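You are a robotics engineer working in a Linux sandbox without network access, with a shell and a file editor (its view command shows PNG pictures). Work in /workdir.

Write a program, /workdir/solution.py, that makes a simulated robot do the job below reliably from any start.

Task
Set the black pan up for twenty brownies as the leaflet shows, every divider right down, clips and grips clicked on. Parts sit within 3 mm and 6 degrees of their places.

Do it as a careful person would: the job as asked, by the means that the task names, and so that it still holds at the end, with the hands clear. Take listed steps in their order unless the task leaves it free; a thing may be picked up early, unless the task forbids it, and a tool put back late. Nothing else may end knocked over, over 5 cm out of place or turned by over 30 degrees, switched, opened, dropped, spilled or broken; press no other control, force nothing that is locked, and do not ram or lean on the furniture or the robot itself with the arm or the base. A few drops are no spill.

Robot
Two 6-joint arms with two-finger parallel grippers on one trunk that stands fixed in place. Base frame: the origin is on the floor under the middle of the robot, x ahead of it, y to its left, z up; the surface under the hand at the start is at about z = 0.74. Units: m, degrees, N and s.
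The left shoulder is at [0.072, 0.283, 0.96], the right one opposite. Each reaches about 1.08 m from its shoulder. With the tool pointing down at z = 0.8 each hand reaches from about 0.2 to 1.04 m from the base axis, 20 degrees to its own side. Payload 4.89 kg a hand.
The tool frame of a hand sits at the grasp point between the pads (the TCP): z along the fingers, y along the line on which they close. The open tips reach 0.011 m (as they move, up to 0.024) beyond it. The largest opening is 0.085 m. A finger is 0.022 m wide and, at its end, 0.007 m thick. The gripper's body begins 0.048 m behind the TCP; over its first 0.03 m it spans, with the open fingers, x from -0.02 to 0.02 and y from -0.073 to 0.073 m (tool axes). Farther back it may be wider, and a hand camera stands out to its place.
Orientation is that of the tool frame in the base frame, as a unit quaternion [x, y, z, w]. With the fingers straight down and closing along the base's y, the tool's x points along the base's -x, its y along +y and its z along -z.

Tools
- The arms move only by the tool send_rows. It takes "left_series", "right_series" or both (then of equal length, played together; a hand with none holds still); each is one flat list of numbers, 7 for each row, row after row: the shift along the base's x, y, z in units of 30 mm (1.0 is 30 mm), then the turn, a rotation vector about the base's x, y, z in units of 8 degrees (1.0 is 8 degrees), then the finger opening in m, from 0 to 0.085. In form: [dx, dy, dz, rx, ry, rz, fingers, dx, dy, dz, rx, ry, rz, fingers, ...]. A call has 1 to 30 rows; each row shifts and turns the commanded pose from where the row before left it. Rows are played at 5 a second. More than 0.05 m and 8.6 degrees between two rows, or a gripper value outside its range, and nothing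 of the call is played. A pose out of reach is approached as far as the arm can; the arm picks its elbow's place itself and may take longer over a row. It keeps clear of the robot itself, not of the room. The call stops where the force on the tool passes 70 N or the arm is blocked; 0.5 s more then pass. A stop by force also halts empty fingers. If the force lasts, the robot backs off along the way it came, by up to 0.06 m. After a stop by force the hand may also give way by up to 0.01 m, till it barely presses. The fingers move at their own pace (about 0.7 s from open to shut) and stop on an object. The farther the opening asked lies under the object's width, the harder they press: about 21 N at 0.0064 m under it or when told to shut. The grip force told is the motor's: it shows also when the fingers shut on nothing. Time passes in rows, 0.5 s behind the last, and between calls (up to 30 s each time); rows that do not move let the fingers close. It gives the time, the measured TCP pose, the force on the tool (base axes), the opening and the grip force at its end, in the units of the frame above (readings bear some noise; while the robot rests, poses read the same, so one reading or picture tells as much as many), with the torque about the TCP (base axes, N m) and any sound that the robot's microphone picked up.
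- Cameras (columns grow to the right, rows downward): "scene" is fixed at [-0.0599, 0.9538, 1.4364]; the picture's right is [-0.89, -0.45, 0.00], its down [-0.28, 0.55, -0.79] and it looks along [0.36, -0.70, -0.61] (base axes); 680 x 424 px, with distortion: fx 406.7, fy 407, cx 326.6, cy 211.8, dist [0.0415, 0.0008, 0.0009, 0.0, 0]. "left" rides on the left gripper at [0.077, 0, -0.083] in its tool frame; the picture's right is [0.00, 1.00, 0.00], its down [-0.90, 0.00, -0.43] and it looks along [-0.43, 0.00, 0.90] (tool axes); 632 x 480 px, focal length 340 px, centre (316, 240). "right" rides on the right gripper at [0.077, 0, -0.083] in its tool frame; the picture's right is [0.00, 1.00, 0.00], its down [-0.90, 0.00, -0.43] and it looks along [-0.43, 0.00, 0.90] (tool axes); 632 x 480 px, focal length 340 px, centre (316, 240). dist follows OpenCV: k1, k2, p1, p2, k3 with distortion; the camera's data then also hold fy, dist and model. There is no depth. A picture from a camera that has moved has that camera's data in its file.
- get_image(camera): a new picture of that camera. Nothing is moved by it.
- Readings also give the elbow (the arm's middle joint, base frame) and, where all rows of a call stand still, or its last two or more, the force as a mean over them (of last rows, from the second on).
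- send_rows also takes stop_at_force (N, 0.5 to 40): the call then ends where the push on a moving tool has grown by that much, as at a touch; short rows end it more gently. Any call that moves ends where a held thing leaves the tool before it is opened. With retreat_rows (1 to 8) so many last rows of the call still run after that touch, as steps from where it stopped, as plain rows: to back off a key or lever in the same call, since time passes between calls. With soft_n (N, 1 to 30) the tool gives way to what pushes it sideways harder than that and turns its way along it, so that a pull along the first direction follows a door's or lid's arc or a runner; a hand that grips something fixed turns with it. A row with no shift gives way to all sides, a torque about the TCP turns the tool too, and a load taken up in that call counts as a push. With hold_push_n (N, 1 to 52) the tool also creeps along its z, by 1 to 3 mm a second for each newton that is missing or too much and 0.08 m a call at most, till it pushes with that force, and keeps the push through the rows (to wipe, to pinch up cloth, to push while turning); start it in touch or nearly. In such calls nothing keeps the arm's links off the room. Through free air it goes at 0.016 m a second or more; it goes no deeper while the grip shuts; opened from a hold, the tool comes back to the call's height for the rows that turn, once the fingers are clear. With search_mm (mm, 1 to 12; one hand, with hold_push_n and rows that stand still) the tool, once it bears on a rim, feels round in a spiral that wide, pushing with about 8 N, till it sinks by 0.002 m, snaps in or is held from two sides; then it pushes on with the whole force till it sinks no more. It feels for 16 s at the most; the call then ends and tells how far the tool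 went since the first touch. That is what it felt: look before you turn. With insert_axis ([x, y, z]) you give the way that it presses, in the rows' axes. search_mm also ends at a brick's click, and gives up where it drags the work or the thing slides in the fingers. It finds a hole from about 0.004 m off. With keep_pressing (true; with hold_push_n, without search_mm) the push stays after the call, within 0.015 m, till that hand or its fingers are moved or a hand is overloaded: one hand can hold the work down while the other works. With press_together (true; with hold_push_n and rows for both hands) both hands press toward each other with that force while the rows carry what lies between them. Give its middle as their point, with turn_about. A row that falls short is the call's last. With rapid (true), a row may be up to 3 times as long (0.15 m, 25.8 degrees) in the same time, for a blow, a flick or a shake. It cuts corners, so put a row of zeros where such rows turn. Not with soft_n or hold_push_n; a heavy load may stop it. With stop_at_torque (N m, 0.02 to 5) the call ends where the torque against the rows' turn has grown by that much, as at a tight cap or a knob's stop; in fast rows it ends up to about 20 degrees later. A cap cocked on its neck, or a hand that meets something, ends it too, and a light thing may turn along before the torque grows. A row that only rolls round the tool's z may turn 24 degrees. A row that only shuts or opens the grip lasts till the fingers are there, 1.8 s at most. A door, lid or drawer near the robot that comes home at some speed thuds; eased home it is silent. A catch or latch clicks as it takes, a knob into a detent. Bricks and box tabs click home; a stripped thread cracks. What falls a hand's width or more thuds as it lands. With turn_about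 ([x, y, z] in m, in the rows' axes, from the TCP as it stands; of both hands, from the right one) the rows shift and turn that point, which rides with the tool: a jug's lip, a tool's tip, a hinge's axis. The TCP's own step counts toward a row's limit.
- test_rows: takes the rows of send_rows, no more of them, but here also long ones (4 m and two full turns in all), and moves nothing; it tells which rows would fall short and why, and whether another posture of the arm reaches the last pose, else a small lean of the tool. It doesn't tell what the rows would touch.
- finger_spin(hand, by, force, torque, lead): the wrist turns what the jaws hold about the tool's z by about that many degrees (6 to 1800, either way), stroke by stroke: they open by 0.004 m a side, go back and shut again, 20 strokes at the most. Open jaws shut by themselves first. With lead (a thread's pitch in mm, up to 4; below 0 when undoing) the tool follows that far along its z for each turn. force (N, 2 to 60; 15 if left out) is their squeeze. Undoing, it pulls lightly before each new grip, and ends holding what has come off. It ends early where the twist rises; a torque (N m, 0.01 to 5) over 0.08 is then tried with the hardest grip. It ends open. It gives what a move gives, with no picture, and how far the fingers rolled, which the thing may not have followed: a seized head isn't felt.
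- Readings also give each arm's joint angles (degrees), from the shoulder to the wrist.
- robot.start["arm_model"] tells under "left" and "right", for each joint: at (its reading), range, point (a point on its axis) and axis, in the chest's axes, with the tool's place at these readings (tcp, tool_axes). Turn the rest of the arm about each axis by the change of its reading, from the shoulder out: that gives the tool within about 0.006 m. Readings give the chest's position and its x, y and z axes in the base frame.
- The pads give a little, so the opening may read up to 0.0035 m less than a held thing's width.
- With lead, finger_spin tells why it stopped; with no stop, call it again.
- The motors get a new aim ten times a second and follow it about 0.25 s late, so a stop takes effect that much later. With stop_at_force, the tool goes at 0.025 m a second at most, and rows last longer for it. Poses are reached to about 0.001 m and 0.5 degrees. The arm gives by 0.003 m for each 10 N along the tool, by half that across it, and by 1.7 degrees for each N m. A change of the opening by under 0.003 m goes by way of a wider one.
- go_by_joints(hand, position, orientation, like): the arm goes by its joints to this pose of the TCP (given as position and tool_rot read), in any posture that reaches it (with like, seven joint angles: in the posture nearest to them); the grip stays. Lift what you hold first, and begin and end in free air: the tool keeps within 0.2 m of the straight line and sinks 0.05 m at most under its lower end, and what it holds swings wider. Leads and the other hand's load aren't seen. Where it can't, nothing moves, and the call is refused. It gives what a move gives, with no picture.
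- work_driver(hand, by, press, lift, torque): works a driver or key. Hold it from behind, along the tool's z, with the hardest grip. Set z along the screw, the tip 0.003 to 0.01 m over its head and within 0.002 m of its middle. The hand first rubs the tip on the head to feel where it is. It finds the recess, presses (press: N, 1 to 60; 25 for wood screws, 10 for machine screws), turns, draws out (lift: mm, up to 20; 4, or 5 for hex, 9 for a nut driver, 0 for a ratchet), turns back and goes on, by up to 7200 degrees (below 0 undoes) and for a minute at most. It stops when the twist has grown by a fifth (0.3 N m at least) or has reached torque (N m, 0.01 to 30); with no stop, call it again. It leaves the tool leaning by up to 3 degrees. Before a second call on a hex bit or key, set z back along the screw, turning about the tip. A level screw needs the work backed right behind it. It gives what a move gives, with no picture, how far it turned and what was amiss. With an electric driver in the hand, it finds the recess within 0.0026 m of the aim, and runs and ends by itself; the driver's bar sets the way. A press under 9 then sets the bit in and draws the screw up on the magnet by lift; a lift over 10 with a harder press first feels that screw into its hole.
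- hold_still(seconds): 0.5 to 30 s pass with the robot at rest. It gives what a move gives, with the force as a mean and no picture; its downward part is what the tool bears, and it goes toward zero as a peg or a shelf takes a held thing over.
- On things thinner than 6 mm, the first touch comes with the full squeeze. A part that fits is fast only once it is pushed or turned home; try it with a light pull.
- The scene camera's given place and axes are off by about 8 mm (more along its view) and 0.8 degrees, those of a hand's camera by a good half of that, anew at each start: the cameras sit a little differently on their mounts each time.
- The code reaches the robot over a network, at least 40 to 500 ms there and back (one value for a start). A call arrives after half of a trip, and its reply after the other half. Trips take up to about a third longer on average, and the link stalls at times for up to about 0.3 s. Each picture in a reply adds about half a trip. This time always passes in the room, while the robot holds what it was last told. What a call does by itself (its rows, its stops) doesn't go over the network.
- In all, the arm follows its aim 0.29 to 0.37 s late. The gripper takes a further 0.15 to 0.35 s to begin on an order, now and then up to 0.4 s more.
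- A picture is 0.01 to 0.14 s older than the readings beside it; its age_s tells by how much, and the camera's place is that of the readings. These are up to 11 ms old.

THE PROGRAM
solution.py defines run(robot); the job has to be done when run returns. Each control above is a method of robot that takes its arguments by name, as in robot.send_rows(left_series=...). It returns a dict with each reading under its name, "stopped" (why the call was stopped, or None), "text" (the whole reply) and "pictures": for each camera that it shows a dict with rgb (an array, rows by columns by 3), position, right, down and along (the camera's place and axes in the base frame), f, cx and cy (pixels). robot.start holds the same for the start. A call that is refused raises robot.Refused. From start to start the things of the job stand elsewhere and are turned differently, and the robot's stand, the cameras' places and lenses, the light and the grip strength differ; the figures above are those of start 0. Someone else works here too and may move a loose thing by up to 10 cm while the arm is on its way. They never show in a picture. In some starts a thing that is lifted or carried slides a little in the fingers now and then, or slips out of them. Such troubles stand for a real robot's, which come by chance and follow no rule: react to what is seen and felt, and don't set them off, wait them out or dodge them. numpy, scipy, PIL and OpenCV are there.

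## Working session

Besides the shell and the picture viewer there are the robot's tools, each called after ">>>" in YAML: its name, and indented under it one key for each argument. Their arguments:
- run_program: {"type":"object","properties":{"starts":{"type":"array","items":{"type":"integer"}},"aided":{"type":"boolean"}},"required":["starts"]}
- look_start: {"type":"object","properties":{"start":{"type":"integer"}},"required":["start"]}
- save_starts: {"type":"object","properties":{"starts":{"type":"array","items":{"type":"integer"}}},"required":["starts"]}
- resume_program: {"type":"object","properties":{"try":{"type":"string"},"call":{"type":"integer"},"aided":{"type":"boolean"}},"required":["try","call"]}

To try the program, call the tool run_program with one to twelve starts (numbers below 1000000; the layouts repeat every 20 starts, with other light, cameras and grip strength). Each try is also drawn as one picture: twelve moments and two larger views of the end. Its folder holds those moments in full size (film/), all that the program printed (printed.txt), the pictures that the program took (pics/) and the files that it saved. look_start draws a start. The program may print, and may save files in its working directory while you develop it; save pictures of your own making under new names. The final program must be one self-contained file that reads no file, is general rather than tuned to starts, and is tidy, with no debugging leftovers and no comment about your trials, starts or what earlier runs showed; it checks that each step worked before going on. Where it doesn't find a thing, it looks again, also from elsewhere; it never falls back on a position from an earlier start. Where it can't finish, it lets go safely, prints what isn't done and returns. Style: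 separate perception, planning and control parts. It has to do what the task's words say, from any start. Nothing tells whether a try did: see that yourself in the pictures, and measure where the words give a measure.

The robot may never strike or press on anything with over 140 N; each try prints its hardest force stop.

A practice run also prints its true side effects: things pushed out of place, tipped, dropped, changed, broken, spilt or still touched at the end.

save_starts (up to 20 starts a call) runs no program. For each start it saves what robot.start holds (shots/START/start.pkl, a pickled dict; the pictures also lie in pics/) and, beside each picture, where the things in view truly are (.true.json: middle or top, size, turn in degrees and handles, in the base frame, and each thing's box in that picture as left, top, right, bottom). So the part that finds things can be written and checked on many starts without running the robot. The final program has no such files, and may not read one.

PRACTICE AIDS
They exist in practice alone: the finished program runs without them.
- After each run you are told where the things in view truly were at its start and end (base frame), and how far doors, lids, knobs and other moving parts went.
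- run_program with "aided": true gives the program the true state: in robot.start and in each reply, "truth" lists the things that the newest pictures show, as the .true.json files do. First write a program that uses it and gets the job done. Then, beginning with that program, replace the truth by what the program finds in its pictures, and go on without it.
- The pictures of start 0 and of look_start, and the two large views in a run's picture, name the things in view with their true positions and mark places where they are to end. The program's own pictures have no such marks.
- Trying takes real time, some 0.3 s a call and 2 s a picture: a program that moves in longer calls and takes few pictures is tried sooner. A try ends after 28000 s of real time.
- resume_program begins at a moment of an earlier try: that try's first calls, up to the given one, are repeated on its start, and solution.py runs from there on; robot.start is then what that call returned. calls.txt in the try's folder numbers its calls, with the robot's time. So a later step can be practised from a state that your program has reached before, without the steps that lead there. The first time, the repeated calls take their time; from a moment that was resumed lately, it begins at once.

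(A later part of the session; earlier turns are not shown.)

```bash
cd /workdir; cat > dev/lib0.py <<'E'
import numpy as np, cv2, time, pickle
from scipy.spatial.transform import Rotation as Rot

DOWN = Rot.from_quat([0, 1, 0, 0])
CAM_T = np.array([0.077, 0, -0.083])
def rz(d): return Rot.from_euler('z', d, degrees=True)
def ry(d): return Rot.from_euler('y', d, degrees=True)
def rx(d): return Rot.from_euler('x', d, degrees=True)
def tool(yaw=0, pitch=0, roll=0):
    return rz(yaw) * ry(pitch) * rx(roll) * DOWN

class Bot:
    def __init__(s, robot):
        s.r = robot; s.last = dict(robot.start)
        s.open = {h: min(0.085, robot.start[h + '_opening']) for h in ('left', 'right')}
        s.truth = {}
        s.note(robot.start)
    def note(s, rep):
        s.last.update({k: v for k, v in rep.items()})
        return rep
    def pos(s, h): return np.array(s.last[h + '_position'])
    def rot(s, h): return Rot.from_quat(s.last[h + '_tool_rot'])
    def rows(s, h, p, R, op, step=0.04, astep=8.0, extra=0):
        d = np.array(p) - s.pos(h); rv = np.degrees((R * s.rot(h).inv()).as_rotvec())
        n = max(1, int(np.ceil(np.linalg.norm(d) / step)), int(np.ceil(np.linalg.norm(rv) / astep)))
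        return [list(d / n / 0.03) + list(rv / n / 8) + [op]] * n + [[0] * 6 + [op]] * extra
    def send(s, h, rows, **kw):
        for i in range(0, len(rows), 30):
            rep = s.note(s.r.send_rows(**{h + '_series': [float(v) for r in rows[i:i + 30] for v in r]}, **kw))
            if rep['stopped']: print('STOPPED', rep['stopped']); break
        return rep
    def move(s, h, p, R=None, op=None, step=0.04, astep=8.0, extra=0, **kw):
        if op is not None: s.open[h] = op
        if R is None: R = s.rot(h)
        return s.send(h, s.rows(h, p, R, s.open[h], step, astep, extra), **kw)
    def grip(s, h, op, n=1):
        s.open[h] = op
        return s.send(h, [[0] * 6 + [op]] * n)
    def pic(s, cam, name=None):
        rep = s.note(s.r.get_image(camera=cam))
        p = rep['pictures'][cam]
        if name:
            cv2.imwrite(name + '.png', p['rgb'][..., ::-1])
            pickle.dump(dict(p, truth=rep.get('truth'), tcp=s.last.get(cam + '_position'), q=s.last.get(cam + '_tool_rot')), open(name + '.pkl', 'wb'))
        return p
    def view(s, h, target, R, dist, name=None):
        along = R.apply([-0.43, 0, 0.903])
        p = np.array(target) - along * dist - R.apply(CAM_T)
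        rep = s.move(h, p, R)
        print(name, p.round(3), s.pos(h), s.last[h + '_joint angles'])
        return s.pic(h, name)
    def show(s, h, tag=''):
        L = s.last
        print(tag, 't=%.1f' % L['t'], L[h + '_position'], np.round((s.rot(h) * DOWN.inv()).as_euler('ZYX', degrees=True), 2), 'F', L[h + '_wrist_force'], 'T', L[h + '_ft_torque'], 'op', L[h + '_opening'], L[h + '_finger_force'], L.get('stopped'), [l for l in L['text'].split('\n') if not l.startswith(('left_', 'right_', 'chest', 't:'))])
E
cat > dev/e1.py <<'E'
def run(robot):
    b = Bot(robot)
    print(robot.start.keys())
    print(robot.start['truth'])
    rep = b.move('right', [0.45, -0.40, 1.1])
    print(rep.keys(), rep['text'], list(rep['pictures']))
    b.move('left', [0.45, 0.2, 1.05])
    # leaflet
    c = np.array([0.736, 0.079, 0.873])
    up = np.array([0.59, 0, 0.81])
    R = tool(0, -28)
    b.view('left', c, R, 0.33, 'leaf_all')
    k = 0
    for v in (0.045, -0.07):
        for y in (0.15, 0.05, -0.05, -0.15):
            R = tool(0, -15)
            b.view('left', c + up * (v+0.02) + [0, y, 0], R, 0.175, 'leaf_%d' % k); k += 1
    b.move('left', [0.45, 0.2, 1.05], tool())
    b.view('left', [0.481, 0.126, 0.76], tool(0, 25), 0.30, 'pan_top')
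    b.view('left', [0.481, 0.126, 0.76], tool(0, 0), 0.30, 'pan_obl')
    b.view('left', [0.419, 0.584, 0.76], tool(-59, 25), 0.28, 'ins_top')
    b.view('left', [0.419, 0.584, 0.76], tool(31, -10), 0.28, 'ins_obl')
    b.view('right', [0.405, -0.206, 0.76], tool(13, 25), 0.28, 'hold_top')
    b.view('right', [0.405, -0.206, 0.76], tool(13, -10), 0.28, 'hold_obl')
E
cat dev/lib0.py dev/e1.py > solution.py
```

```text
(no output)
```

>>> run_program:
  starts: [0]
  aided: true

```text
start 0: the program ran to its end; ended at 37 s after 33 calls; force stops 0; side effects: none; picture: runs/002_start0/film.png
truly, at the start (base frame, m): square-cornered baking pan middle [0.481, 0.126, 0.768], turned -94.0 degrees; lifting insert middle [0.419, 0.584, 0.78], turned 31.0 degrees; long divider middle [0.437, -0.198, 0.768], turned -77.0 degrees; long divider middle [0.469, -0.19, 0.768], turned -77.0 degrees; long divider middle [0.501, -0.183, 0.768], turned -77.0 degrees; short divider middle [0.309, -0.229, 0.768], turned -77.0 degrees; short divider middle [0.341, -0.221, 0.768], turned -77.0 degrees; short divider middle [0.373, -0.213, 0.768], turned -77.0 degrees; short divider middle [0.405, -0.206, 0.768], turned -77.0 degrees; rim clip middle [0.288, 0.225, 0.748], turned -68.0 degrees; handle grip middle [0.318, 0.314, 0.749], turned 180.0 degrees; rim clip middle [0.316, 0.146, 0.748], turned -156.0 degrees; handle grip middle [0.307, -0.037, 0.749], turned -134.0 degrees; leaflet middle [0.736, 0.079, 0.873], turned -92.0 degrees; strip holder middle [0.405, -0.206, 0.751], turned -77.0 degrees
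truly, at the end (base frame, m): square-cornered baking pan middle [0.481, 0.126, 0.768], turned -94.0 degrees; lifting insert middle [0.419, 0.584, 0.78], turned 31.0 degrees; long divider middle [0.437, -0.198, 0.768], turned -77.0 degrees; long divider middle [0.469, -0.19, 0.768], turned -77.0 degrees; long divider middle [0.501, -0.183, 0.768], turned -77.0 degrees; short divider middle [0.309, -0.229, 0.768], turned -77.0 degrees; short divider middle [0.341, -0.221, 0.768], turned -77.0 degrees; short divider middle [0.373, -0.213, 0.768], turned -77.0 degrees; short divider middle [0.405, -0.206, 0.768], turned -77.0 degrees; rim clip middle [0.288, 0.225, 0.748], turned -68.0 degrees; handle grip middle [0.318, 0.314, 0.749], turned 180.0 degrees; rim clip middle [0.316, 0.146, 0.748], turned -156.0 degrees; handle grip middle [0.307, -0.037, 0.749], turned -134.0 degrees; strip holder middle [0.405, -0.206, 0.751], turned -77.0 degrees
joint angles', 'left_elbow', 'right_position', 'right_tool_rot', 'right_wrist_force', 'right_ft_torque', 'right_opening', 'right_finger_force', 'right_joint angles', 'right_elbow', "right joints allow a turn about the tool's z of", 'chest position', 'chest axes', 'truth', 'pictures']) t: 2.0
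left_position: [0.624, 0.3356, 0.995]
left_tool_rot: [0.0, 1.0, 0.0, 0.0]
left_wrist_force: [0.1, 0.3, 0.1]
left_ft_torque: [-0.01, 0.02, -0.03]
left_opening: 0.0853
left_finger_force: 0.1
left_joint angles: [-5.1, 11.9, 0.0, 98.9, 110.8, 90.0, -5.1]
left_elbow: [0.1472, 0.4217, 1.3757]
right_position: [0.4492, -0.3998, 1.1016]
right_tool_rot: [0.0, 1.0, 0.002, 0.001]
right_wrist_force: [-0.7, 0.2, -0.1]
right_ft_torque: [-0.01, -0.05, -0.01]
right_opening: 0.0853
right_finger_force: 0.1
right_joint angles: [-17.3, -17.2, 0.0, 110.5, 93.3, 89.8, -17.3]
right_elbow: [-0.055, -0.3785, 1.3628]
right joints allow a turn about the tool's z of: [190.0, -150.0]
chest position: [0.0, -0.0, 0.96]
chest axes: [[1.0, -0.0001, 0.0], [0.0001, 1.0, 0.0], [0.0, 0.0, 1.0]] []
leaf_all [0.578 0.079 1.032] [0.5765 0.075  1.0348] [25.9, 9.7, 0.0, 106.5, 141.5, 101.8, 23.5]
leaf_0 [0.757 0.229 0.999] [0.7529 0.2305 0.9955] [4.9, 25.2, 0.0, 85.9, 126.1, 90.9, 4.5]
leaf_1 [0.757 0.129 0.999] [0.7582 0.1289 0.9989] [13.6, 30.5, 0.0, 77.0, 122.1, 93.6, 12.9]
leaf_2 [0.757 0.029 0.999] [0.7593 0.0294 1.0008] [21.3, 37.1, 0.0, 65.9, 116.9, 95.6, 20.8]
leaf_3 [ 0.757 -0.071  0.999] [ 0.7555 -0.0747  0.9999] [28.4, 45.9, 0.0, 50.7, 109.9, 97.1, 27.9]
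leaf_4 [0.689 0.229 0.905] [0.6879 0.2328 0.903 ] [5.2, 23.8, 0.0, 103.8, 142.8, 91.0, 4.9]
leaf_5 [0.689 0.129 0.905] [0.6879 0.1271 0.9058] [15.3, 28.3, 0.0, 95.8, 138.5, 94.1, 14.6]
leaf_6 [0.689 0.029 0.905] [0.6865 0.028  0.9049] [23.6, 34.0, 0.0, 86.1, 133.8, 96.1, 22.7]
leaf_7 [ 0.689 -0.071  0.905] [ 0.6906 -0.0689  0.9041] [30.4, 41.6, 0.0, 73.0, 127.8, 97.3, 29.5]
pan_top [0.513 0.126 0.952] [0.5124 0.1248 0.9518] [15.7, 21.9, 0.0, 89.4, 86.8, 83.5, 14.5]
pan_obl [0.429 0.126 0.948] [0.4311 0.1264 0.9467] [21.8, 1.9, 0.0, 118.2, 120.1, 89.7, 21.9]
ins_top [0.436 0.556 0.932] [0.4355 0.5608 0.9301] [-25.2, -1.1, 0.0, 127.2, 123.8, 114.7, -83.8]
ins_obl [0.357 0.547 0.92 ] [0.3573 0.5434 0.9203] [-49.8, -26.5, 0.0, 146.7, 129.3, 86.9, -18.7]
hold_top [ 0.437 -0.199  0.932] [ 0.4402 -0.1977  0.9324] [12.7, 11.4, 0.0, 106.3, 92.8, 90.2, -0.5]
hold_obl [ 0.335 -0.222  0.92 ] [ 0.3312 -0.2244  0.9174] [12.0, -22.5, 0.0, 145.5, 133.0, 89.8, -0.6]
```

```bash
cd /workdir; ls runs/002_start0 runs/002_start0/*/ | head -100; cat runs/002_start0/calls.txt | head -20; head -c 1500 runs/002_start0/printed.txt
```

```text
runs/002_start0:
calls.txt
film
film.png
hold_obl.pkl
hold_obl.png
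hold_top.pkl
hold_top.png
ins_obl.pkl
ins_obl.png
ins_top.pkl
ins_top.png
leaf_0.pkl
leaf_0.png
leaf_1.pkl
leaf_1.png
leaf_2.pkl
leaf_2.png
leaf_3.pkl
leaf_3.png
leaf_4.pkl
leaf_4.png
leaf_5.pkl
leaf_5.png
leaf_6.pkl
leaf_6.png
leaf_7.pkl
leaf_7.png
leaf_all.pkl
leaf_all.png
pan_obl.pkl
pan_obl.png
pan_top.pkl
pan_top.png
pics
printed.txt
solution.py

runs/002_start0/film/:
00_0s.png
01_6s.png
02_6s.png
03_11s.png
04_17s.png
05_17s.png
06_23s.png
07_23s.png
08_29s.png
09_35s.png
10_35s.png
11_37s.png

runs/002_start0/pics/:
000_left.json
000_left.png
000_right.json
000_right.png
000_scene.json
000_scene.png
005_left.json
005_left.png
007_left.json
007_left.png
009_left.json
009_left.png
012_left.json
012_left.png
014_left.json
014_left.png
016_left.json
016_left.png
019_left.json
019_left.png
021_left.json
021_left.png
023_left.json
023_left.png
027_left.json
027_left.png
029_left.json
029_left.png
032_left.json
032_left.png
034_left.json
034_left.png
037_right.json
037_right.png
039_right.json
039_right.png
1 2.0 s send_rows
2 3.9 s send_rows
3 5.7 s send_rows
4 5.8 s get_image
5 7.8 s send_rows
6 7.9 s get_image
7 9.3 s send_rows
8 9.4 s get_image
9 10.8 s send_rows
10 10.9 s get_image
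11 12.3 s send_rows
12 12.4 s get_image
13 15.0 s send_rows
14 15.1 s get_image
15 16.6 s send_rows
16 16.6 s get_image
17 18.1 s send_rows
18 18.1 s get_image
19 19.6 s send_rows
20 19.6 s get_image
dict_keys(['stopped', 'text', 't', 'left_position', 'left_tool_rot', 'left_wrist_force', 'left_ft_torque', 'left_opening', 'left_finger_force', 'left_joint angles', 'left_elbow', 'right_position', 'right_tool_rot', 'right_wrist_force', 'right_ft_torque', 'right_opening', 'right_finger_force', 'right_joint angles', 'right_elbow', 'chest position', 'chest axes', 'truth', 'pictures', 'arm_model'])
[{'name': 'square-cornered baking pan', 'centre': [0.481, 0.126, 0.768], 'size': [0.327, 0.195, 0.057], 'yaw': -94.0, 'tilt': 0, 'foot_top_z': [0.74, 0.797]}, {'name': 'lifting insert', 'centre': [0.419, 0.584, 0.78], 'size': [0.238, 0.186, 0.08], 'yaw': 31.0, 'tilt': 0, 'foot_top_z': [0.74, 0.82]}, {'name': 'long divider', 'centre': [0.437, -0.198, 0.768], 'size': [0.23, 0.002, 0.04], 'yaw': -77.0, 'tilt': 0, 'foot_top_z': [0.748, 0.788]}, {'name': 'long divider', 'centre': [0.469, -0.19, 0.768], 'size': [0.23, 0.002, 0.04], 'yaw': -77.0, 'tilt': 0, 'foot_top_z': [0.748, 0.788]}, {'name': 'long divider', 'centre': [0.501, -0.183, 0.768], 'size': [0.23, 0.002, 0.04], 'yaw': -77.0, 'tilt': 0, 'foot_top_z': [0.748, 0.788]}, {'name': 'short divider', 'centre': [0.309, -0.229, 0.768], 'size': [0.184, 0.002, 0.04], 'yaw': -77.0, 'tilt': 0, 'foot_top_z': [0.748, 0.788]}, {'name': 'short divider', 'centre': [0.341, -0.221, 0.768], 'size': [0.184, 0.002, 0.04], 'yaw': -77.0, 'tilt': 0, 'foot_top_z': [0.748, 0.788]}, {'name': 'short divider', 'centre': [0.373, -0.213, 0.768], 'size': [0.184, 0.
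```

```bash
cd /workdir/runs/002_start0; python3 - <<'E'
import cv2,numpy as np
L=lambda n: cv2.imread(n+'.png')[::-1,::-1]
cv2.imwrite('/workdir/dev/v.png',cv2.resize(L('leaf_all'),None,fx=2,fy=2,interpolation=cv2.INTER_CUBIC))
cv2.imwrite('/workdir/dev/v2.png',np.vstack([np.hstack([L('leaf_0'),L('leaf_2')]),np.hstack([L('leaf_4'),L('leaf_6')])]))
E
```

```text
(no output)
```

View /workdir/dev/v.png

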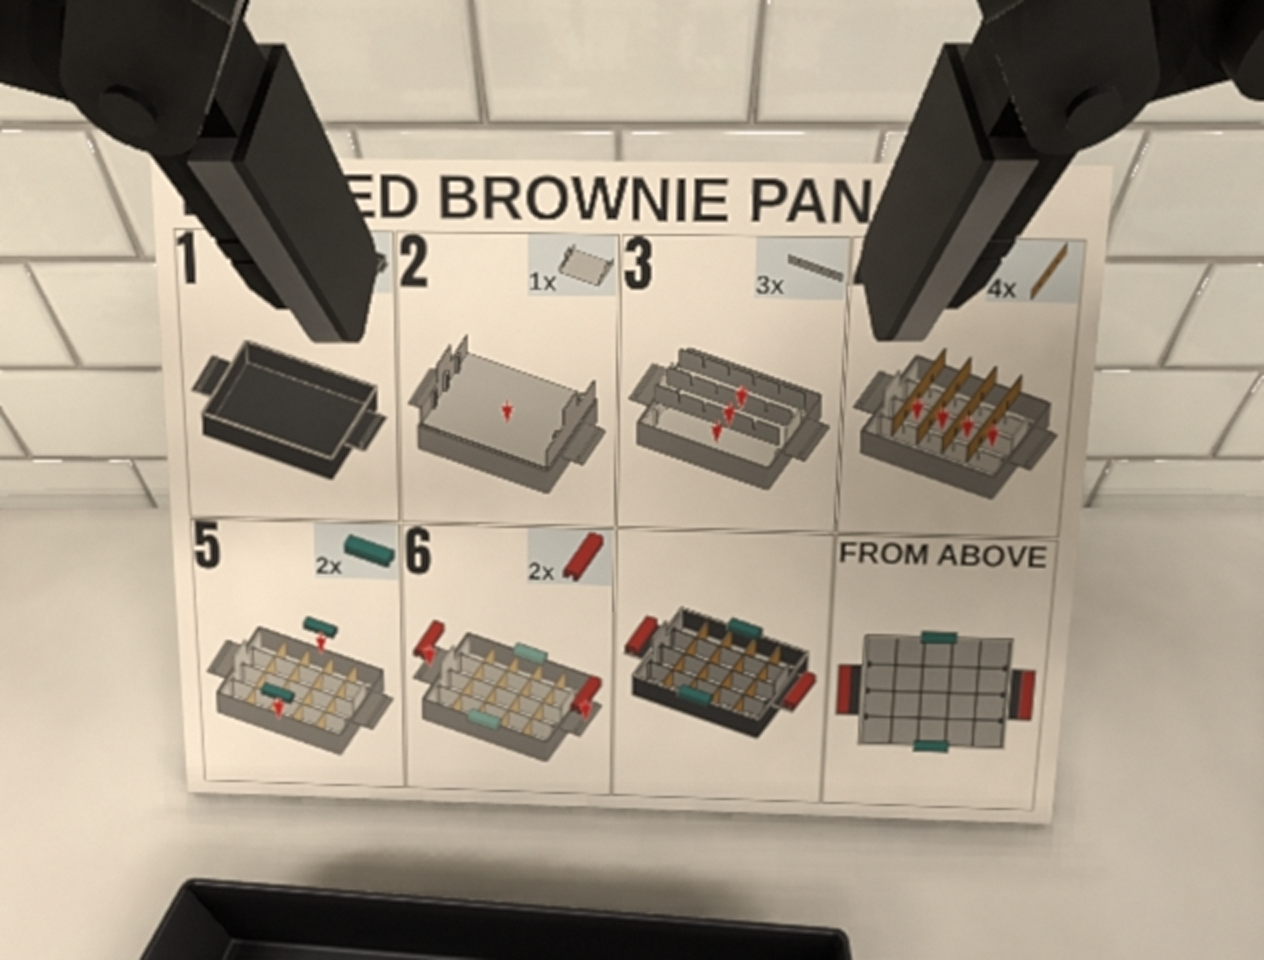

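View /workdir/dev/v2.png

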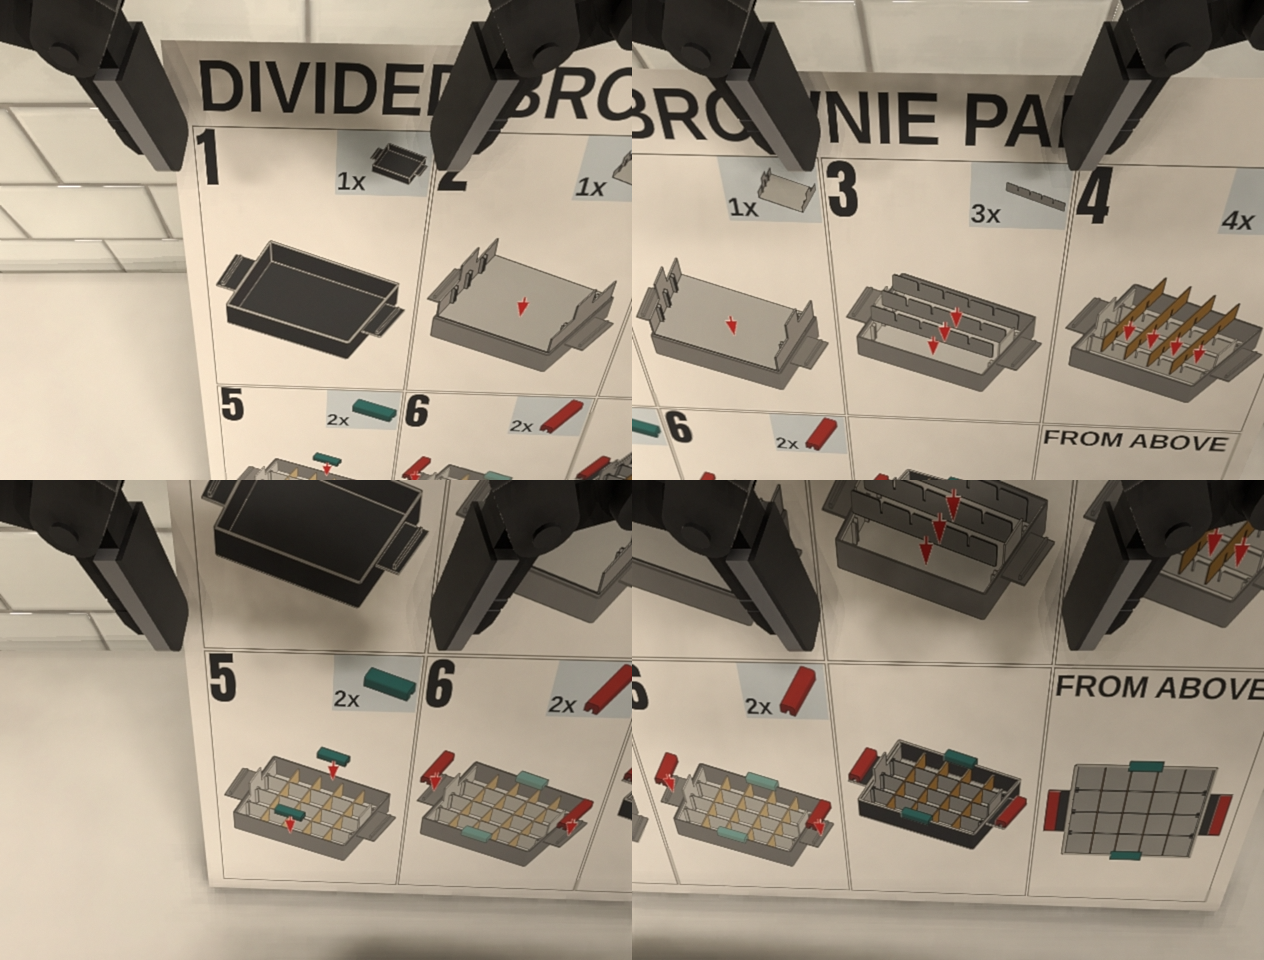

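```bash
cd /workdir/runs/002_start0; python3 - <<'E'
import cv2,numpy as np
L=lambda n: cv2.imread(n+'.png')[::-1,::-1]
g=lambda im,p:(255*(im/255.)**p).astype(np.uint8)
cv2.imwrite('/workdir/dev/v.png',np.vstack([np.hstack([g(L('pan_top'),.6),g(L('pan_obl'),.6)]),np.hstack([L('ins_top'),L('ins_obl')]),np.hstack([L('hold_top'),L('hold_obl')])]))
E
```

```text
(no output)
```

View /workdir/dev/v.png

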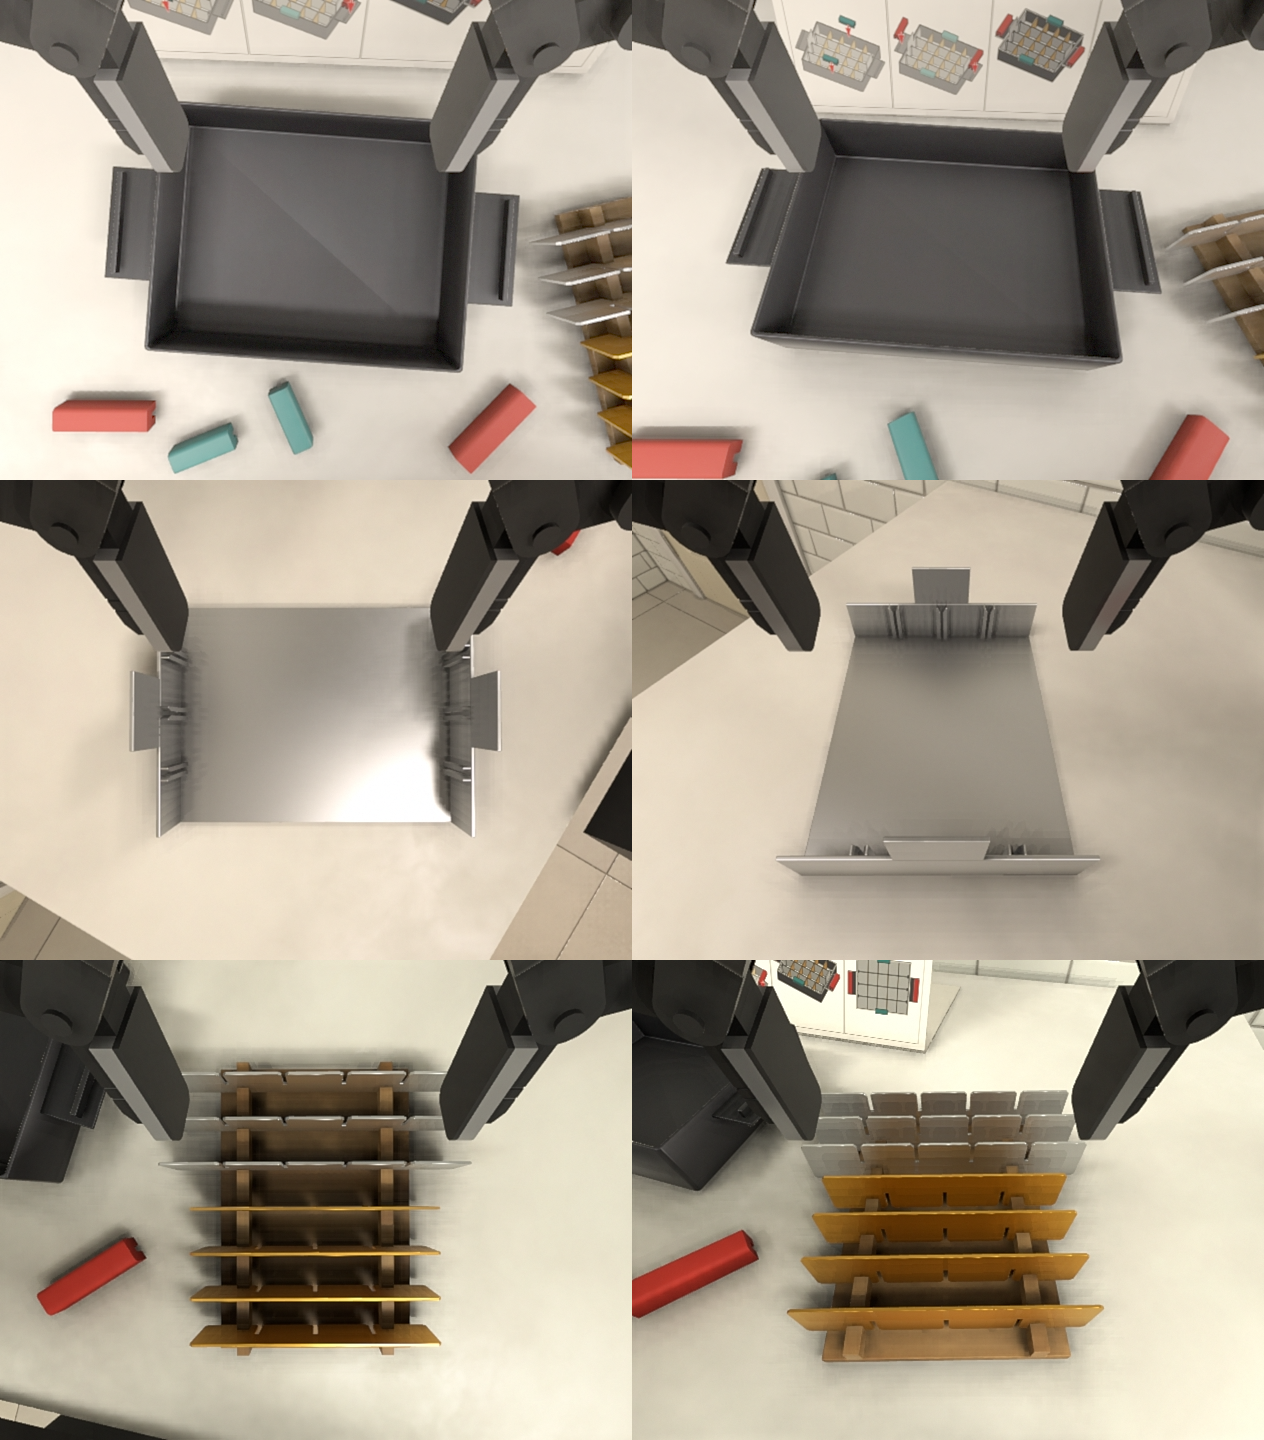

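```bash
cd /workdir; python3 - <<'E'
import pickle,numpy as np
from scipy.spatial.transform import Rotation as Rot
np.set_printoptions(precision=4,suppress=True,linewidth=200)
for s in range(20):
    d=pickle.load(open(f'shots/{s}/start.pkl','rb'))
    o=f'{s:2d}'
    for h in ('left','right'):
        p=d['pictures'][h]; R=Rot.from_quat(d[h+'_tool_rot'])
        o+=f" | {p['rgb'].shape[:2]} f={p['f']} {p['cx']} {p['cy']} {p.get('dist')} {R.inv().apply(p['position']-d[h+'_position'])} {R.inv().apply(p['along'])}"
    print(o, d['arm_model']['left']['point'][0])
E
cat > dev/e2.py <<'E'
def run(robot):
    b = Bot(robot)
    b.move('right', [0.45, -0.40, 1.1])
    for i in range(4):
        b.show('right'); b.note(robot.send_rows(right_series=[0]*6+[0.085]))
    b.move('right', [0.45, -0.30, 1.0], step=0.02)
    for i in range(3):
        b.show('right'); b.note(robot.hold_still(seconds=0.5))
    b.move('right', [0.45, -0.40, 1.1], step=0.04, extra=2)
    for i in range(3):
        b.show('right'); b.note(robot.hold_still(seconds=0.5))
    def V(h, t, R, d, n):
        along = R.apply([-0.43, 0, 0.903])
        p = np.array(t) - along * d - R.apply(CAM_T)
        b.move(h, p, R, extra=3)
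        print(n, p.round(4), b.pos(h))
        b.pic(h, n)
    def W(c, yaw, v): return np.array(c) + rz(yaw).apply(v)
    ins = [0.419, 0.584, 0.74]
    b.move('left', [0.42, 0.58, 1.0])
    V('left', W(ins, 31, [0.115, 0, 0.045]), tool(31, -25), 0.16, 'ins_a')
    V('left', W(ins, 31, [0.125, 0, 0.055]), tool(31, 0), 0.16, 'ins_b')
    V('left', W(ins, 31, [0.125, 0.046, 0.04]), tool(31, -15), 0.135, 'ins_c')
    V('left', W(ins, 31, [0.135, 0.046, 0.05]), tool(31, 25), 0.135, 'ins_d')
    b.move('left', [0.42, 0.58, 1.0])
    V('left', W(ins, 31, [0.115, 0.0, 0.05]), tool(-59, -10), 0.19, 'ins_e')
    b.move('left', [0.42, 0.45, 1.0])
    pan = [0.481, 0.126, 0.74]
    V('left', W(pan, -4, [0.0, 0.145, 0.05]), tool(-4, -20), 0.16, 'pan_a')
    V('left', W(pan, -4, [0.0, 0.145, 0.05]), tool(-4, 25), 0.14, 'pan_b')
    V('left', W(pan, -4, [0.0, 0.145, 0.05]), tool(-94, -20), 0.14, 'pan_c')
    V('left', W(pan, -4, [-0.097, 0.0, 0.05]), tool(-94, 0), 0.14, 'pan_d')
    V('left', W(pan, -4, [-0.097, 0.0, 0.05]), tool(-4, 0), 0.14, 'pan_e')
    b.move('left', [0.35, 0.3, 0.95], tool())
    V('left', [0.318, 0.314 - 0.03, 0.755], tool(90, -35), 0.17, 'grip_a')
    V('left', [0.318, 0.314, 0.75], tool(90, 25), 0.14, 'grip_b')
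    b.move('left', [0.35, 0.3, 0.95], tool())
    V('left', W([0.288, 0.225, 0.755], -68, [-0.02, 0, 0]), tool(-68, -35), 0.17, 'clip_a')
    V('left', [0.288, 0.225, 0.75], tool(-68, 25), 0.14, 'clip_b')
    b.move('left', [0.35, 0.45, 1.0], tool())
    hold = [0.405, -0.206, 0.74]
    V('right', W(hold, 13, [0.033, 0.0, 0.04]), tool(13, -15), 0.17, 'hold_a')
    V('right', W(hold, 13, [0.10, 0.0, 0.04]), tool(13, 0), 0.14, 'hold_b')
    V('right', W(hold, 13, [0.0, -0.07, 0.04]), tool(103, -15), 0.18, 'hold_c')
    V('right', W(hold, 13, [0.0, 0.0, 0.04]), tool(103, 25), 0.22, 'hold_d')
E
cat dev/lib0.py dev/e2.py > solution.py
```

```text
 0 | (480, 632) f=339.5 316.0 240.0 None [ 0.0769  0.0008 -0.0815] [-0.4308  0.0001  0.9025] | (480, 632) f=339.5 316.0 240.0 None [ 0.0764  0.0004 -0.0841] [-0.4301 -0.0006  0.9028] [0.06, 0.42, 0.0]
 1 | (480, 632) f=339.5 316.0 240.0 None [ 0.0764  0.0002 -0.082 ] [-0.4316 -0.0004  0.9021] | (480, 632) f=339.5 316.0 240.0 None [ 0.0766  0.     -0.0838] [-0.4314  0.0002  0.9021] [0.06, 0.42, 0.0]
 2 | (480, 632) f=339.5 316.0 240.0 None [ 0.0768 -0.0002 -0.0821] [-0.4311 -0.0008  0.9023] | (480, 632) f=339.5 316.0 240.0 None [ 0.0769 -0.0003 -0.0836] [-0.4309 -0.0004  0.9024] [0.06, 0.42, 0.0]
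 3 | (480, 632) f=339.5 316.0 240.0 None [ 0.0766  0.0005 -0.0821] [-0.4311 -0.0003  0.9024] | (480, 632) f=339.5 316.0 240.0 None [ 0.0768  0.     -0.0837] [-0.4308 -0.0002  0.9025] [0.06, 0.42, 0.0]
 4 | (480, 632) f=339.5 316.0 240.0 None [ 0.0773 -0.0001 -0.0819] [-0.4319 -0.0005  0.902 ] | (480, 632) f=339.5 316.0 240.0 None [ 0.0772  0.0002 -0.0838] [-0.4318 -0.0003  0.902 ] [0.06, 0.42, 0.0]
 5 | (480, 632) f=339.5 316.0 240.0 None [ 0.0778 -0.0002 -0.0819] [-0.4323 -0.0004  0.9017] | (480, 632) f=339.5 316.0 240.0 None [ 0.0771  0.0002 -0.0835] [-0.4324  0.      0.9017] [0.06, 0.42, 0.0]
 6 | (480, 632) f=339.5 316.0 240.0 None [ 0.077  -0.0005 -0.082 ] [-0.4316  0.0001  0.902 ] | (480, 632) f=339.5 316.0 240.0 None [ 0.0769  0.     -0.0834] [-0.4312  0.0001  0.9023] [0.06, 0.42, 0.0]
 7 | (480, 632) f=339.5 316.0 240.0 None [ 0.0771  0.0005 -0.0816] [-0.4317  0.0007  0.902 ] | (480, 632) f=339.5 316.0 240.0 None [ 0.0769  0.0004 -0.0837] [-0.4317  0.0007  0.902 ] [0.06, 0.42, 0.0]
 8 | (480, 632) f=339.5 316.0 240.0 None [ 0.0776 -0.0003 -0.0818] [-0.4296  0.0016  0.903 ] | (480, 632) f=339.5 316.0 240.0 None [ 0.0773 -0.0002 -0.0836] [-0.4298  0.0017  0.903 ] [0.06, 0.42, 0.0]
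 9 | (480, 632) f=339.5 316.0 240.0 None [ 0.0765  0.     -0.082 ] [-0.4315 -0.0006  0.9021] | (480, 632) f=339.5 316.0 240.0 None [ 0.0763  0.0002 -0.0836] [-0.4317 -0.0004  0.9021] [0.06, 0.42, 0.0]
10 | (480, 632) f=339.5 316.0 240.0 None [ 0.0776  0.0002 -0.0817] [-0.4311 -0.0001  0.9023] | (480, 632) f=339.5 316.0 240.0 None [ 0.0774  0.0005 -0.0837] [-0.4311  0.0002  0.9023] [0.06, 0.42, 0.0]
11 | (480, 632) f=339.5 316.0 240.0 None [ 0.0766  0.0005 -0.082 ] [-0.4305 -0.0007  0.9026] | (480, 632) f=339.5 316.0 240.0 None [ 0.0767  0.     -0.0837] [-0.4303 -0.0007  0.9027] [0.06, 0.42, 0.0]
12 | (480, 632) f=339.5 316.0 240.0 None [ 0.0767  0.0007 -0.0815] [-0.4302  0.0003  0.9027] | (480, 632) f=339.5 316.0 240.0 None [ 0.0768  0.0003 -0.084 ] [-0.4301  0.0005  0.9028] [0.06, 0.42, 0.0]
13 | (480, 632) f=339.5 316.0 240.0 None [ 0.0769 -0.0007 -0.0819] [-0.4307 -0.0005  0.9025] | (480, 632) f=339.5 316.0 240.0 None [ 0.077  -0.0003 -0.0837] [-0.4306  0.      0.9025] [0.06, 0.42, 0.0]
14 | (480, 632) f=339.5 316.0 240.0 None [ 0.076   0.0005 -0.0816] [-0.4297  0.0009  0.903 ] | (480, 632) f=339.5 316.0 240.0 None [ 0.0763  0.0001 -0.0838] [-0.4298  0.0012  0.903 ] [0.06, 0.42, 0.0]
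15 | (480, 632) f=339.5 316.0 240.0 None [ 0.0768 -0.0005 -0.0818] [-0.4304 -0.0004  0.9026] | (480, 632) f=339.5 316.0 240.0 None [ 0.077  -0.0004 -0.0836] [-0.4302 -0.0003  0.9028] [0.06, 0.42, 0.0]
16 | (480, 632) f=339.5 316.0 240.0 None [ 0.0771 -0.0007 -0.0815] [-0.4317  0.      0.902 ] | (480, 632) f=339.5 316.0 240.0 None [ 0.077  -0.0003 -0.084 ] [-0.4315  0.0003  0.9021] [0.06, 0.42, 0.0]
17 | (480, 632) f=339.5 316.0 240.0 None [ 0.0768 -0.0004 -0.0822] [-0.4315 -0.0008  0.9021] | (480, 632) f=339.5 316.0 240.0 None [ 0.0771 -0.0003 -0.0834] [-0.4323 -0.0015  0.9017] [0.06, 0.42, 0.0]
18 | (480, 632) f=339.5 316.0 240.0 None [ 0.0763 -0.0004 -0.0818] [-0.4312 -0.0004  0.9023] | (480, 632) f=339.5 316.0 240.0 None [ 0.0766 -0.0003 -0.0839] [-0.4309 -0.0001  0.9024] [0.06, 0.42, 0.0]
19 | (480, 632) f=339.5 316.0 240.0 None [ 0.0775 -0.0002 -0.0818] [-0.4307 -0.0003  0.9025] | (480, 632) f=339.5 316.0 240.0 None [ 0.0772 -0.0001 -0.0838] [-0.4305 -0.0004  0.9026] [0.06, 0.42, 0.0]
```

>>> run_program:
  starts: [0]
  aided: true

```text
start 0: the program ran to its end; ended at 83 s after 55 calls; force stops 0; side effects: none; picture: runs/003_start0/film.png
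truly, at the start (base frame, m): square-cornered baking pan middle [0.481, 0.126, 0.768], turned -94.0 degrees; lifting insert middle [0.419, 0.584, 0.78], turned 31.0 degrees; long divider middle [0.437, -0.198, 0.768], turned -77.0 degrees; long divider middle [0.469, -0.19, 0.768], turned -77.0 degrees; long divider middle [0.501, -0.183, 0.768], turned -77.0 degrees; short divider middle [0.309, -0.229, 0.768], turned -77.0 degrees; short divider middle [0.341, -0.221, 0.768], turned -77.0 degrees; short divider middle [0.373, -0.213, 0.768], turned -77.0 degrees; short divider middle [0.405, -0.206, 0.768], turned -77.0 degrees; rim clip middle [0.288, 0.225, 0.748], turned -68.0 degrees; handle grip middle [0.318, 0.314, 0.749], turned 180.0 degrees; rim clip middle [0.316, 0.146, 0.748], turned -156.0 degrees; handle grip middle [0.307, -0.037, 0.749], turned -134.0 degrees; leaflet middle [0.736, 0.079, 0.873], turned -92.0 degrees; strip holder middle [0.405, -0.206, 0.751], turned -77.0 degrees
truly, at the end (base frame, m): square-cornered baking pan middle [0.481, 0.126, 0.768], turned -94.0 degrees; lifting insert middle [0.419, 0.584, 0.78], turned 31.0 degrees; long divider middle [0.437, -0.198, 0.768], turned -77.0 degrees; long divider middle [0.469, -0.19, 0.768], turned -77.0 degrees; long divider middle [0.501, -0.183, 0.768], turned -77.0 degrees; short divider middle [0.309, -0.229, 0.768], turned -77.0 degrees; short divider middle [0.341, -0.221, 0.768], turned -77.0 degrees; short divider middle [0.373, -0.213, 0.768], turned -77.0 degrees; short divider middle [0.405, -0.206, 0.768], turned -77.0 degrees; rim clip middle [0.288, 0.225, 0.748], turned -68.0 degrees; handle grip middle [0.318, 0.314, 0.749], turned 180.0 degrees; rim clip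 middle [0.316, 0.146, 0.748], turned -156.0 degrees; handle grip middle [0.307, -0.037, 0.749], turned -134.0 degrees; strip holder middle [0.405, -0.206, 0.751], turned -77.0 degrees; leaflet middle [0.736, 0.079, 0.873], turned -92.0 degrees
0.4489, -0.3997, 1.1019] [-0.   -0.11  0.23] F [-0.7, 0.2, -0.1] T [-0.01, -0.05, -0.01] op 0.0853 0.1 None ["right joints allow a turn about the tool's z of: [190.0, -150.0]"]
 t=3.0 [0.4491, -0.3997, 1.1019] [0.   0.   0.11] F [-0.6, 0.0, 0.2] T [0.01, 0.03, 0.04] op 0.0853 0.1 None ["right joints allow a turn about the tool's z of: [190.0, -150.0]"]
 t=3.9 [0.4491, -0.3997, 1.1019] [0.   0.   0.11] F [-0.1, 0.2, 0.1] T [-0.02, -0.02, 0.01] op 0.0853 0.0 None ["right joints allow a turn about the tool's z of: [190.0, -150.0]"]
 t=4.9 [0.4491, -0.3997, 1.1019] [0.   0.   0.11] F [0.3, -0.1, -0.3] T [0.01, -0.01, 0.0] op 0.0853 0.0 None ["right joints allow a turn about the tool's z of: [190.0, -150.0]"]
 t=8.2 [0.4513, -0.298, 1.0006] [0.   0.11 0.  ] F [-0.3, -0.3, 0.8] T [-0.02, 0.01, -0.03] op 0.0853 0.0 None ["right joints allow a turn about the tool's z of: [170.0, -170.0]"]
 t=9.2 [0.4512, -0.2982, 1.0007] [0.   0.   0.11] F [-0.4, -0.5, 0.2] T [-0.01, 0.0, 0.01] op 0.0853 0.0 None []
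 t=10.3 [0.4512, -0.2982, 1.0007] [0.   0.   0.11] F [-0.4, -0.1, -0.3] T [0.0, -0.06, 0.02] op 0.0853 0.1 None []
 t=13.3 [0.4494, -0.4037, 1.0989] [0.   0.   0.11] F [-0.5, 0.0, 0.7] T [0.06, -0.02, -0.03] op 0.0853 0.0 None ["right joints allow a turn about the tool's z of: [190.0, -150.0]"]
 t=14.4 [0.4495, -0.4036, 1.0989] [0.   0.   0.11] F [-0.3, -0.8, 0.4] T [0.02, -0.01, -0.02] op 0.0853 0.0 None []
 t=15.5 [0.4495, -0.4036, 1.0989] [0.   0.   0.11] F [0.0, 0.5, 0.0] T [-0.01, 0.0, -0.02] op 0.0853 0.0 None []
ins_a [0.5017 0.6337 0.8442] [0.4995 0.6314 0.8493]
ins_b [0.5332 0.6526 0.8565] [0.5329 0.6529 0.8553]
ins_c [0.5095 0.6921 0.8225] [0.5086 0.6939 0.8204]
ins_d [0.5398 0.7103 0.8173] [0.5416 0.7096 0.8182]
ins_e [0.5073 0.6604 0.8764] [0.5104 0.661  0.8767]
pan_a [0.4778 0.2716 0.8506] [0.4776 0.2721 0.8534]
pan_b [0.5246 0.2683 0.8223] [0.525  0.2683 0.8197]
pan_c [0.491  0.2697 0.8365] [0.4908 0.2697 0.8343]
pan_d [0.3831 0.116  0.8334] [0.3851 0.1145 0.8355]
pan_e [0.401  0.1316 0.8334] [0.3981 0.134  0.8323]
grip_a [0.318  0.2468 0.815 ] [0.3199 0.2471 0.8135]
grip_b [0.318  0.3476 0.7823] [0.3172 0.3194 0.7936]
clip_a [0.2666 0.2781 0.815 ] [0.3098 0.2899 0.8826]
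clip_b [0.3006 0.1939 0.7823] [0.3023 0.1938 0.7836]
hold_a [ 0.423  -0.2018  0.8491] [ 0.4249 -0.2024  0.8455]
hold_b [ 0.5188 -0.1797  0.8234] [ 0.5195 -0.1788  0.8264]
hold_c [ 0.4255 -0.2946  0.8567] [ 0.4243 -0.2935  0.8558]
hold_d [ 0.3976 -0.1739  0.8923] [ 0.3979 -0.173   0.8921]
```

```bash
cd /workdir; cat > dev/mont.py <<'E'
import cv2,numpy as np,sys
# mont.py dir gamma cols names...
d=sys.argv[1]; gam=float(sys.argv[2]); cols=int(sys.argv[3])
ims=[]
for n in sys.argv[4:]:
    im=cv2.imread(f'{d}/{n}.png')
    if im.shape[1]==632: im=im[::-1,::-1]
    im=cv2.resize((255*(im/255.)**gam).astype(np.uint8),(632,480))
    cv2.putText(im,n,(250,14),0,0.5,(255,0,0),1); ims.append(im)
while len(ims)%cols: ims.append(ims[0]*0)
cv2.imwrite('/workdir/dev/v.png',np.vstack([np.hstack(ims[i:i+cols]) for i in range(0,len(ims),cols)]))
E
python3 dev/mont.py runs/003_start0 1 2 ins_a ins_b ins_c ins_d ins_e hold_d; cp dev/v.png dev/v1.png;  python3 dev/mont.py runs/003_start0 0.6 2 pan_a pan_b pan_c pan_d pan_e grip_a;  cp dev/v.png dev/v2.png; python3 dev/mont.py runs/003_start0 0.8 2 grip_b clip_a clip_b hold_a hold_b hold_c
```

```text
(no output)
```

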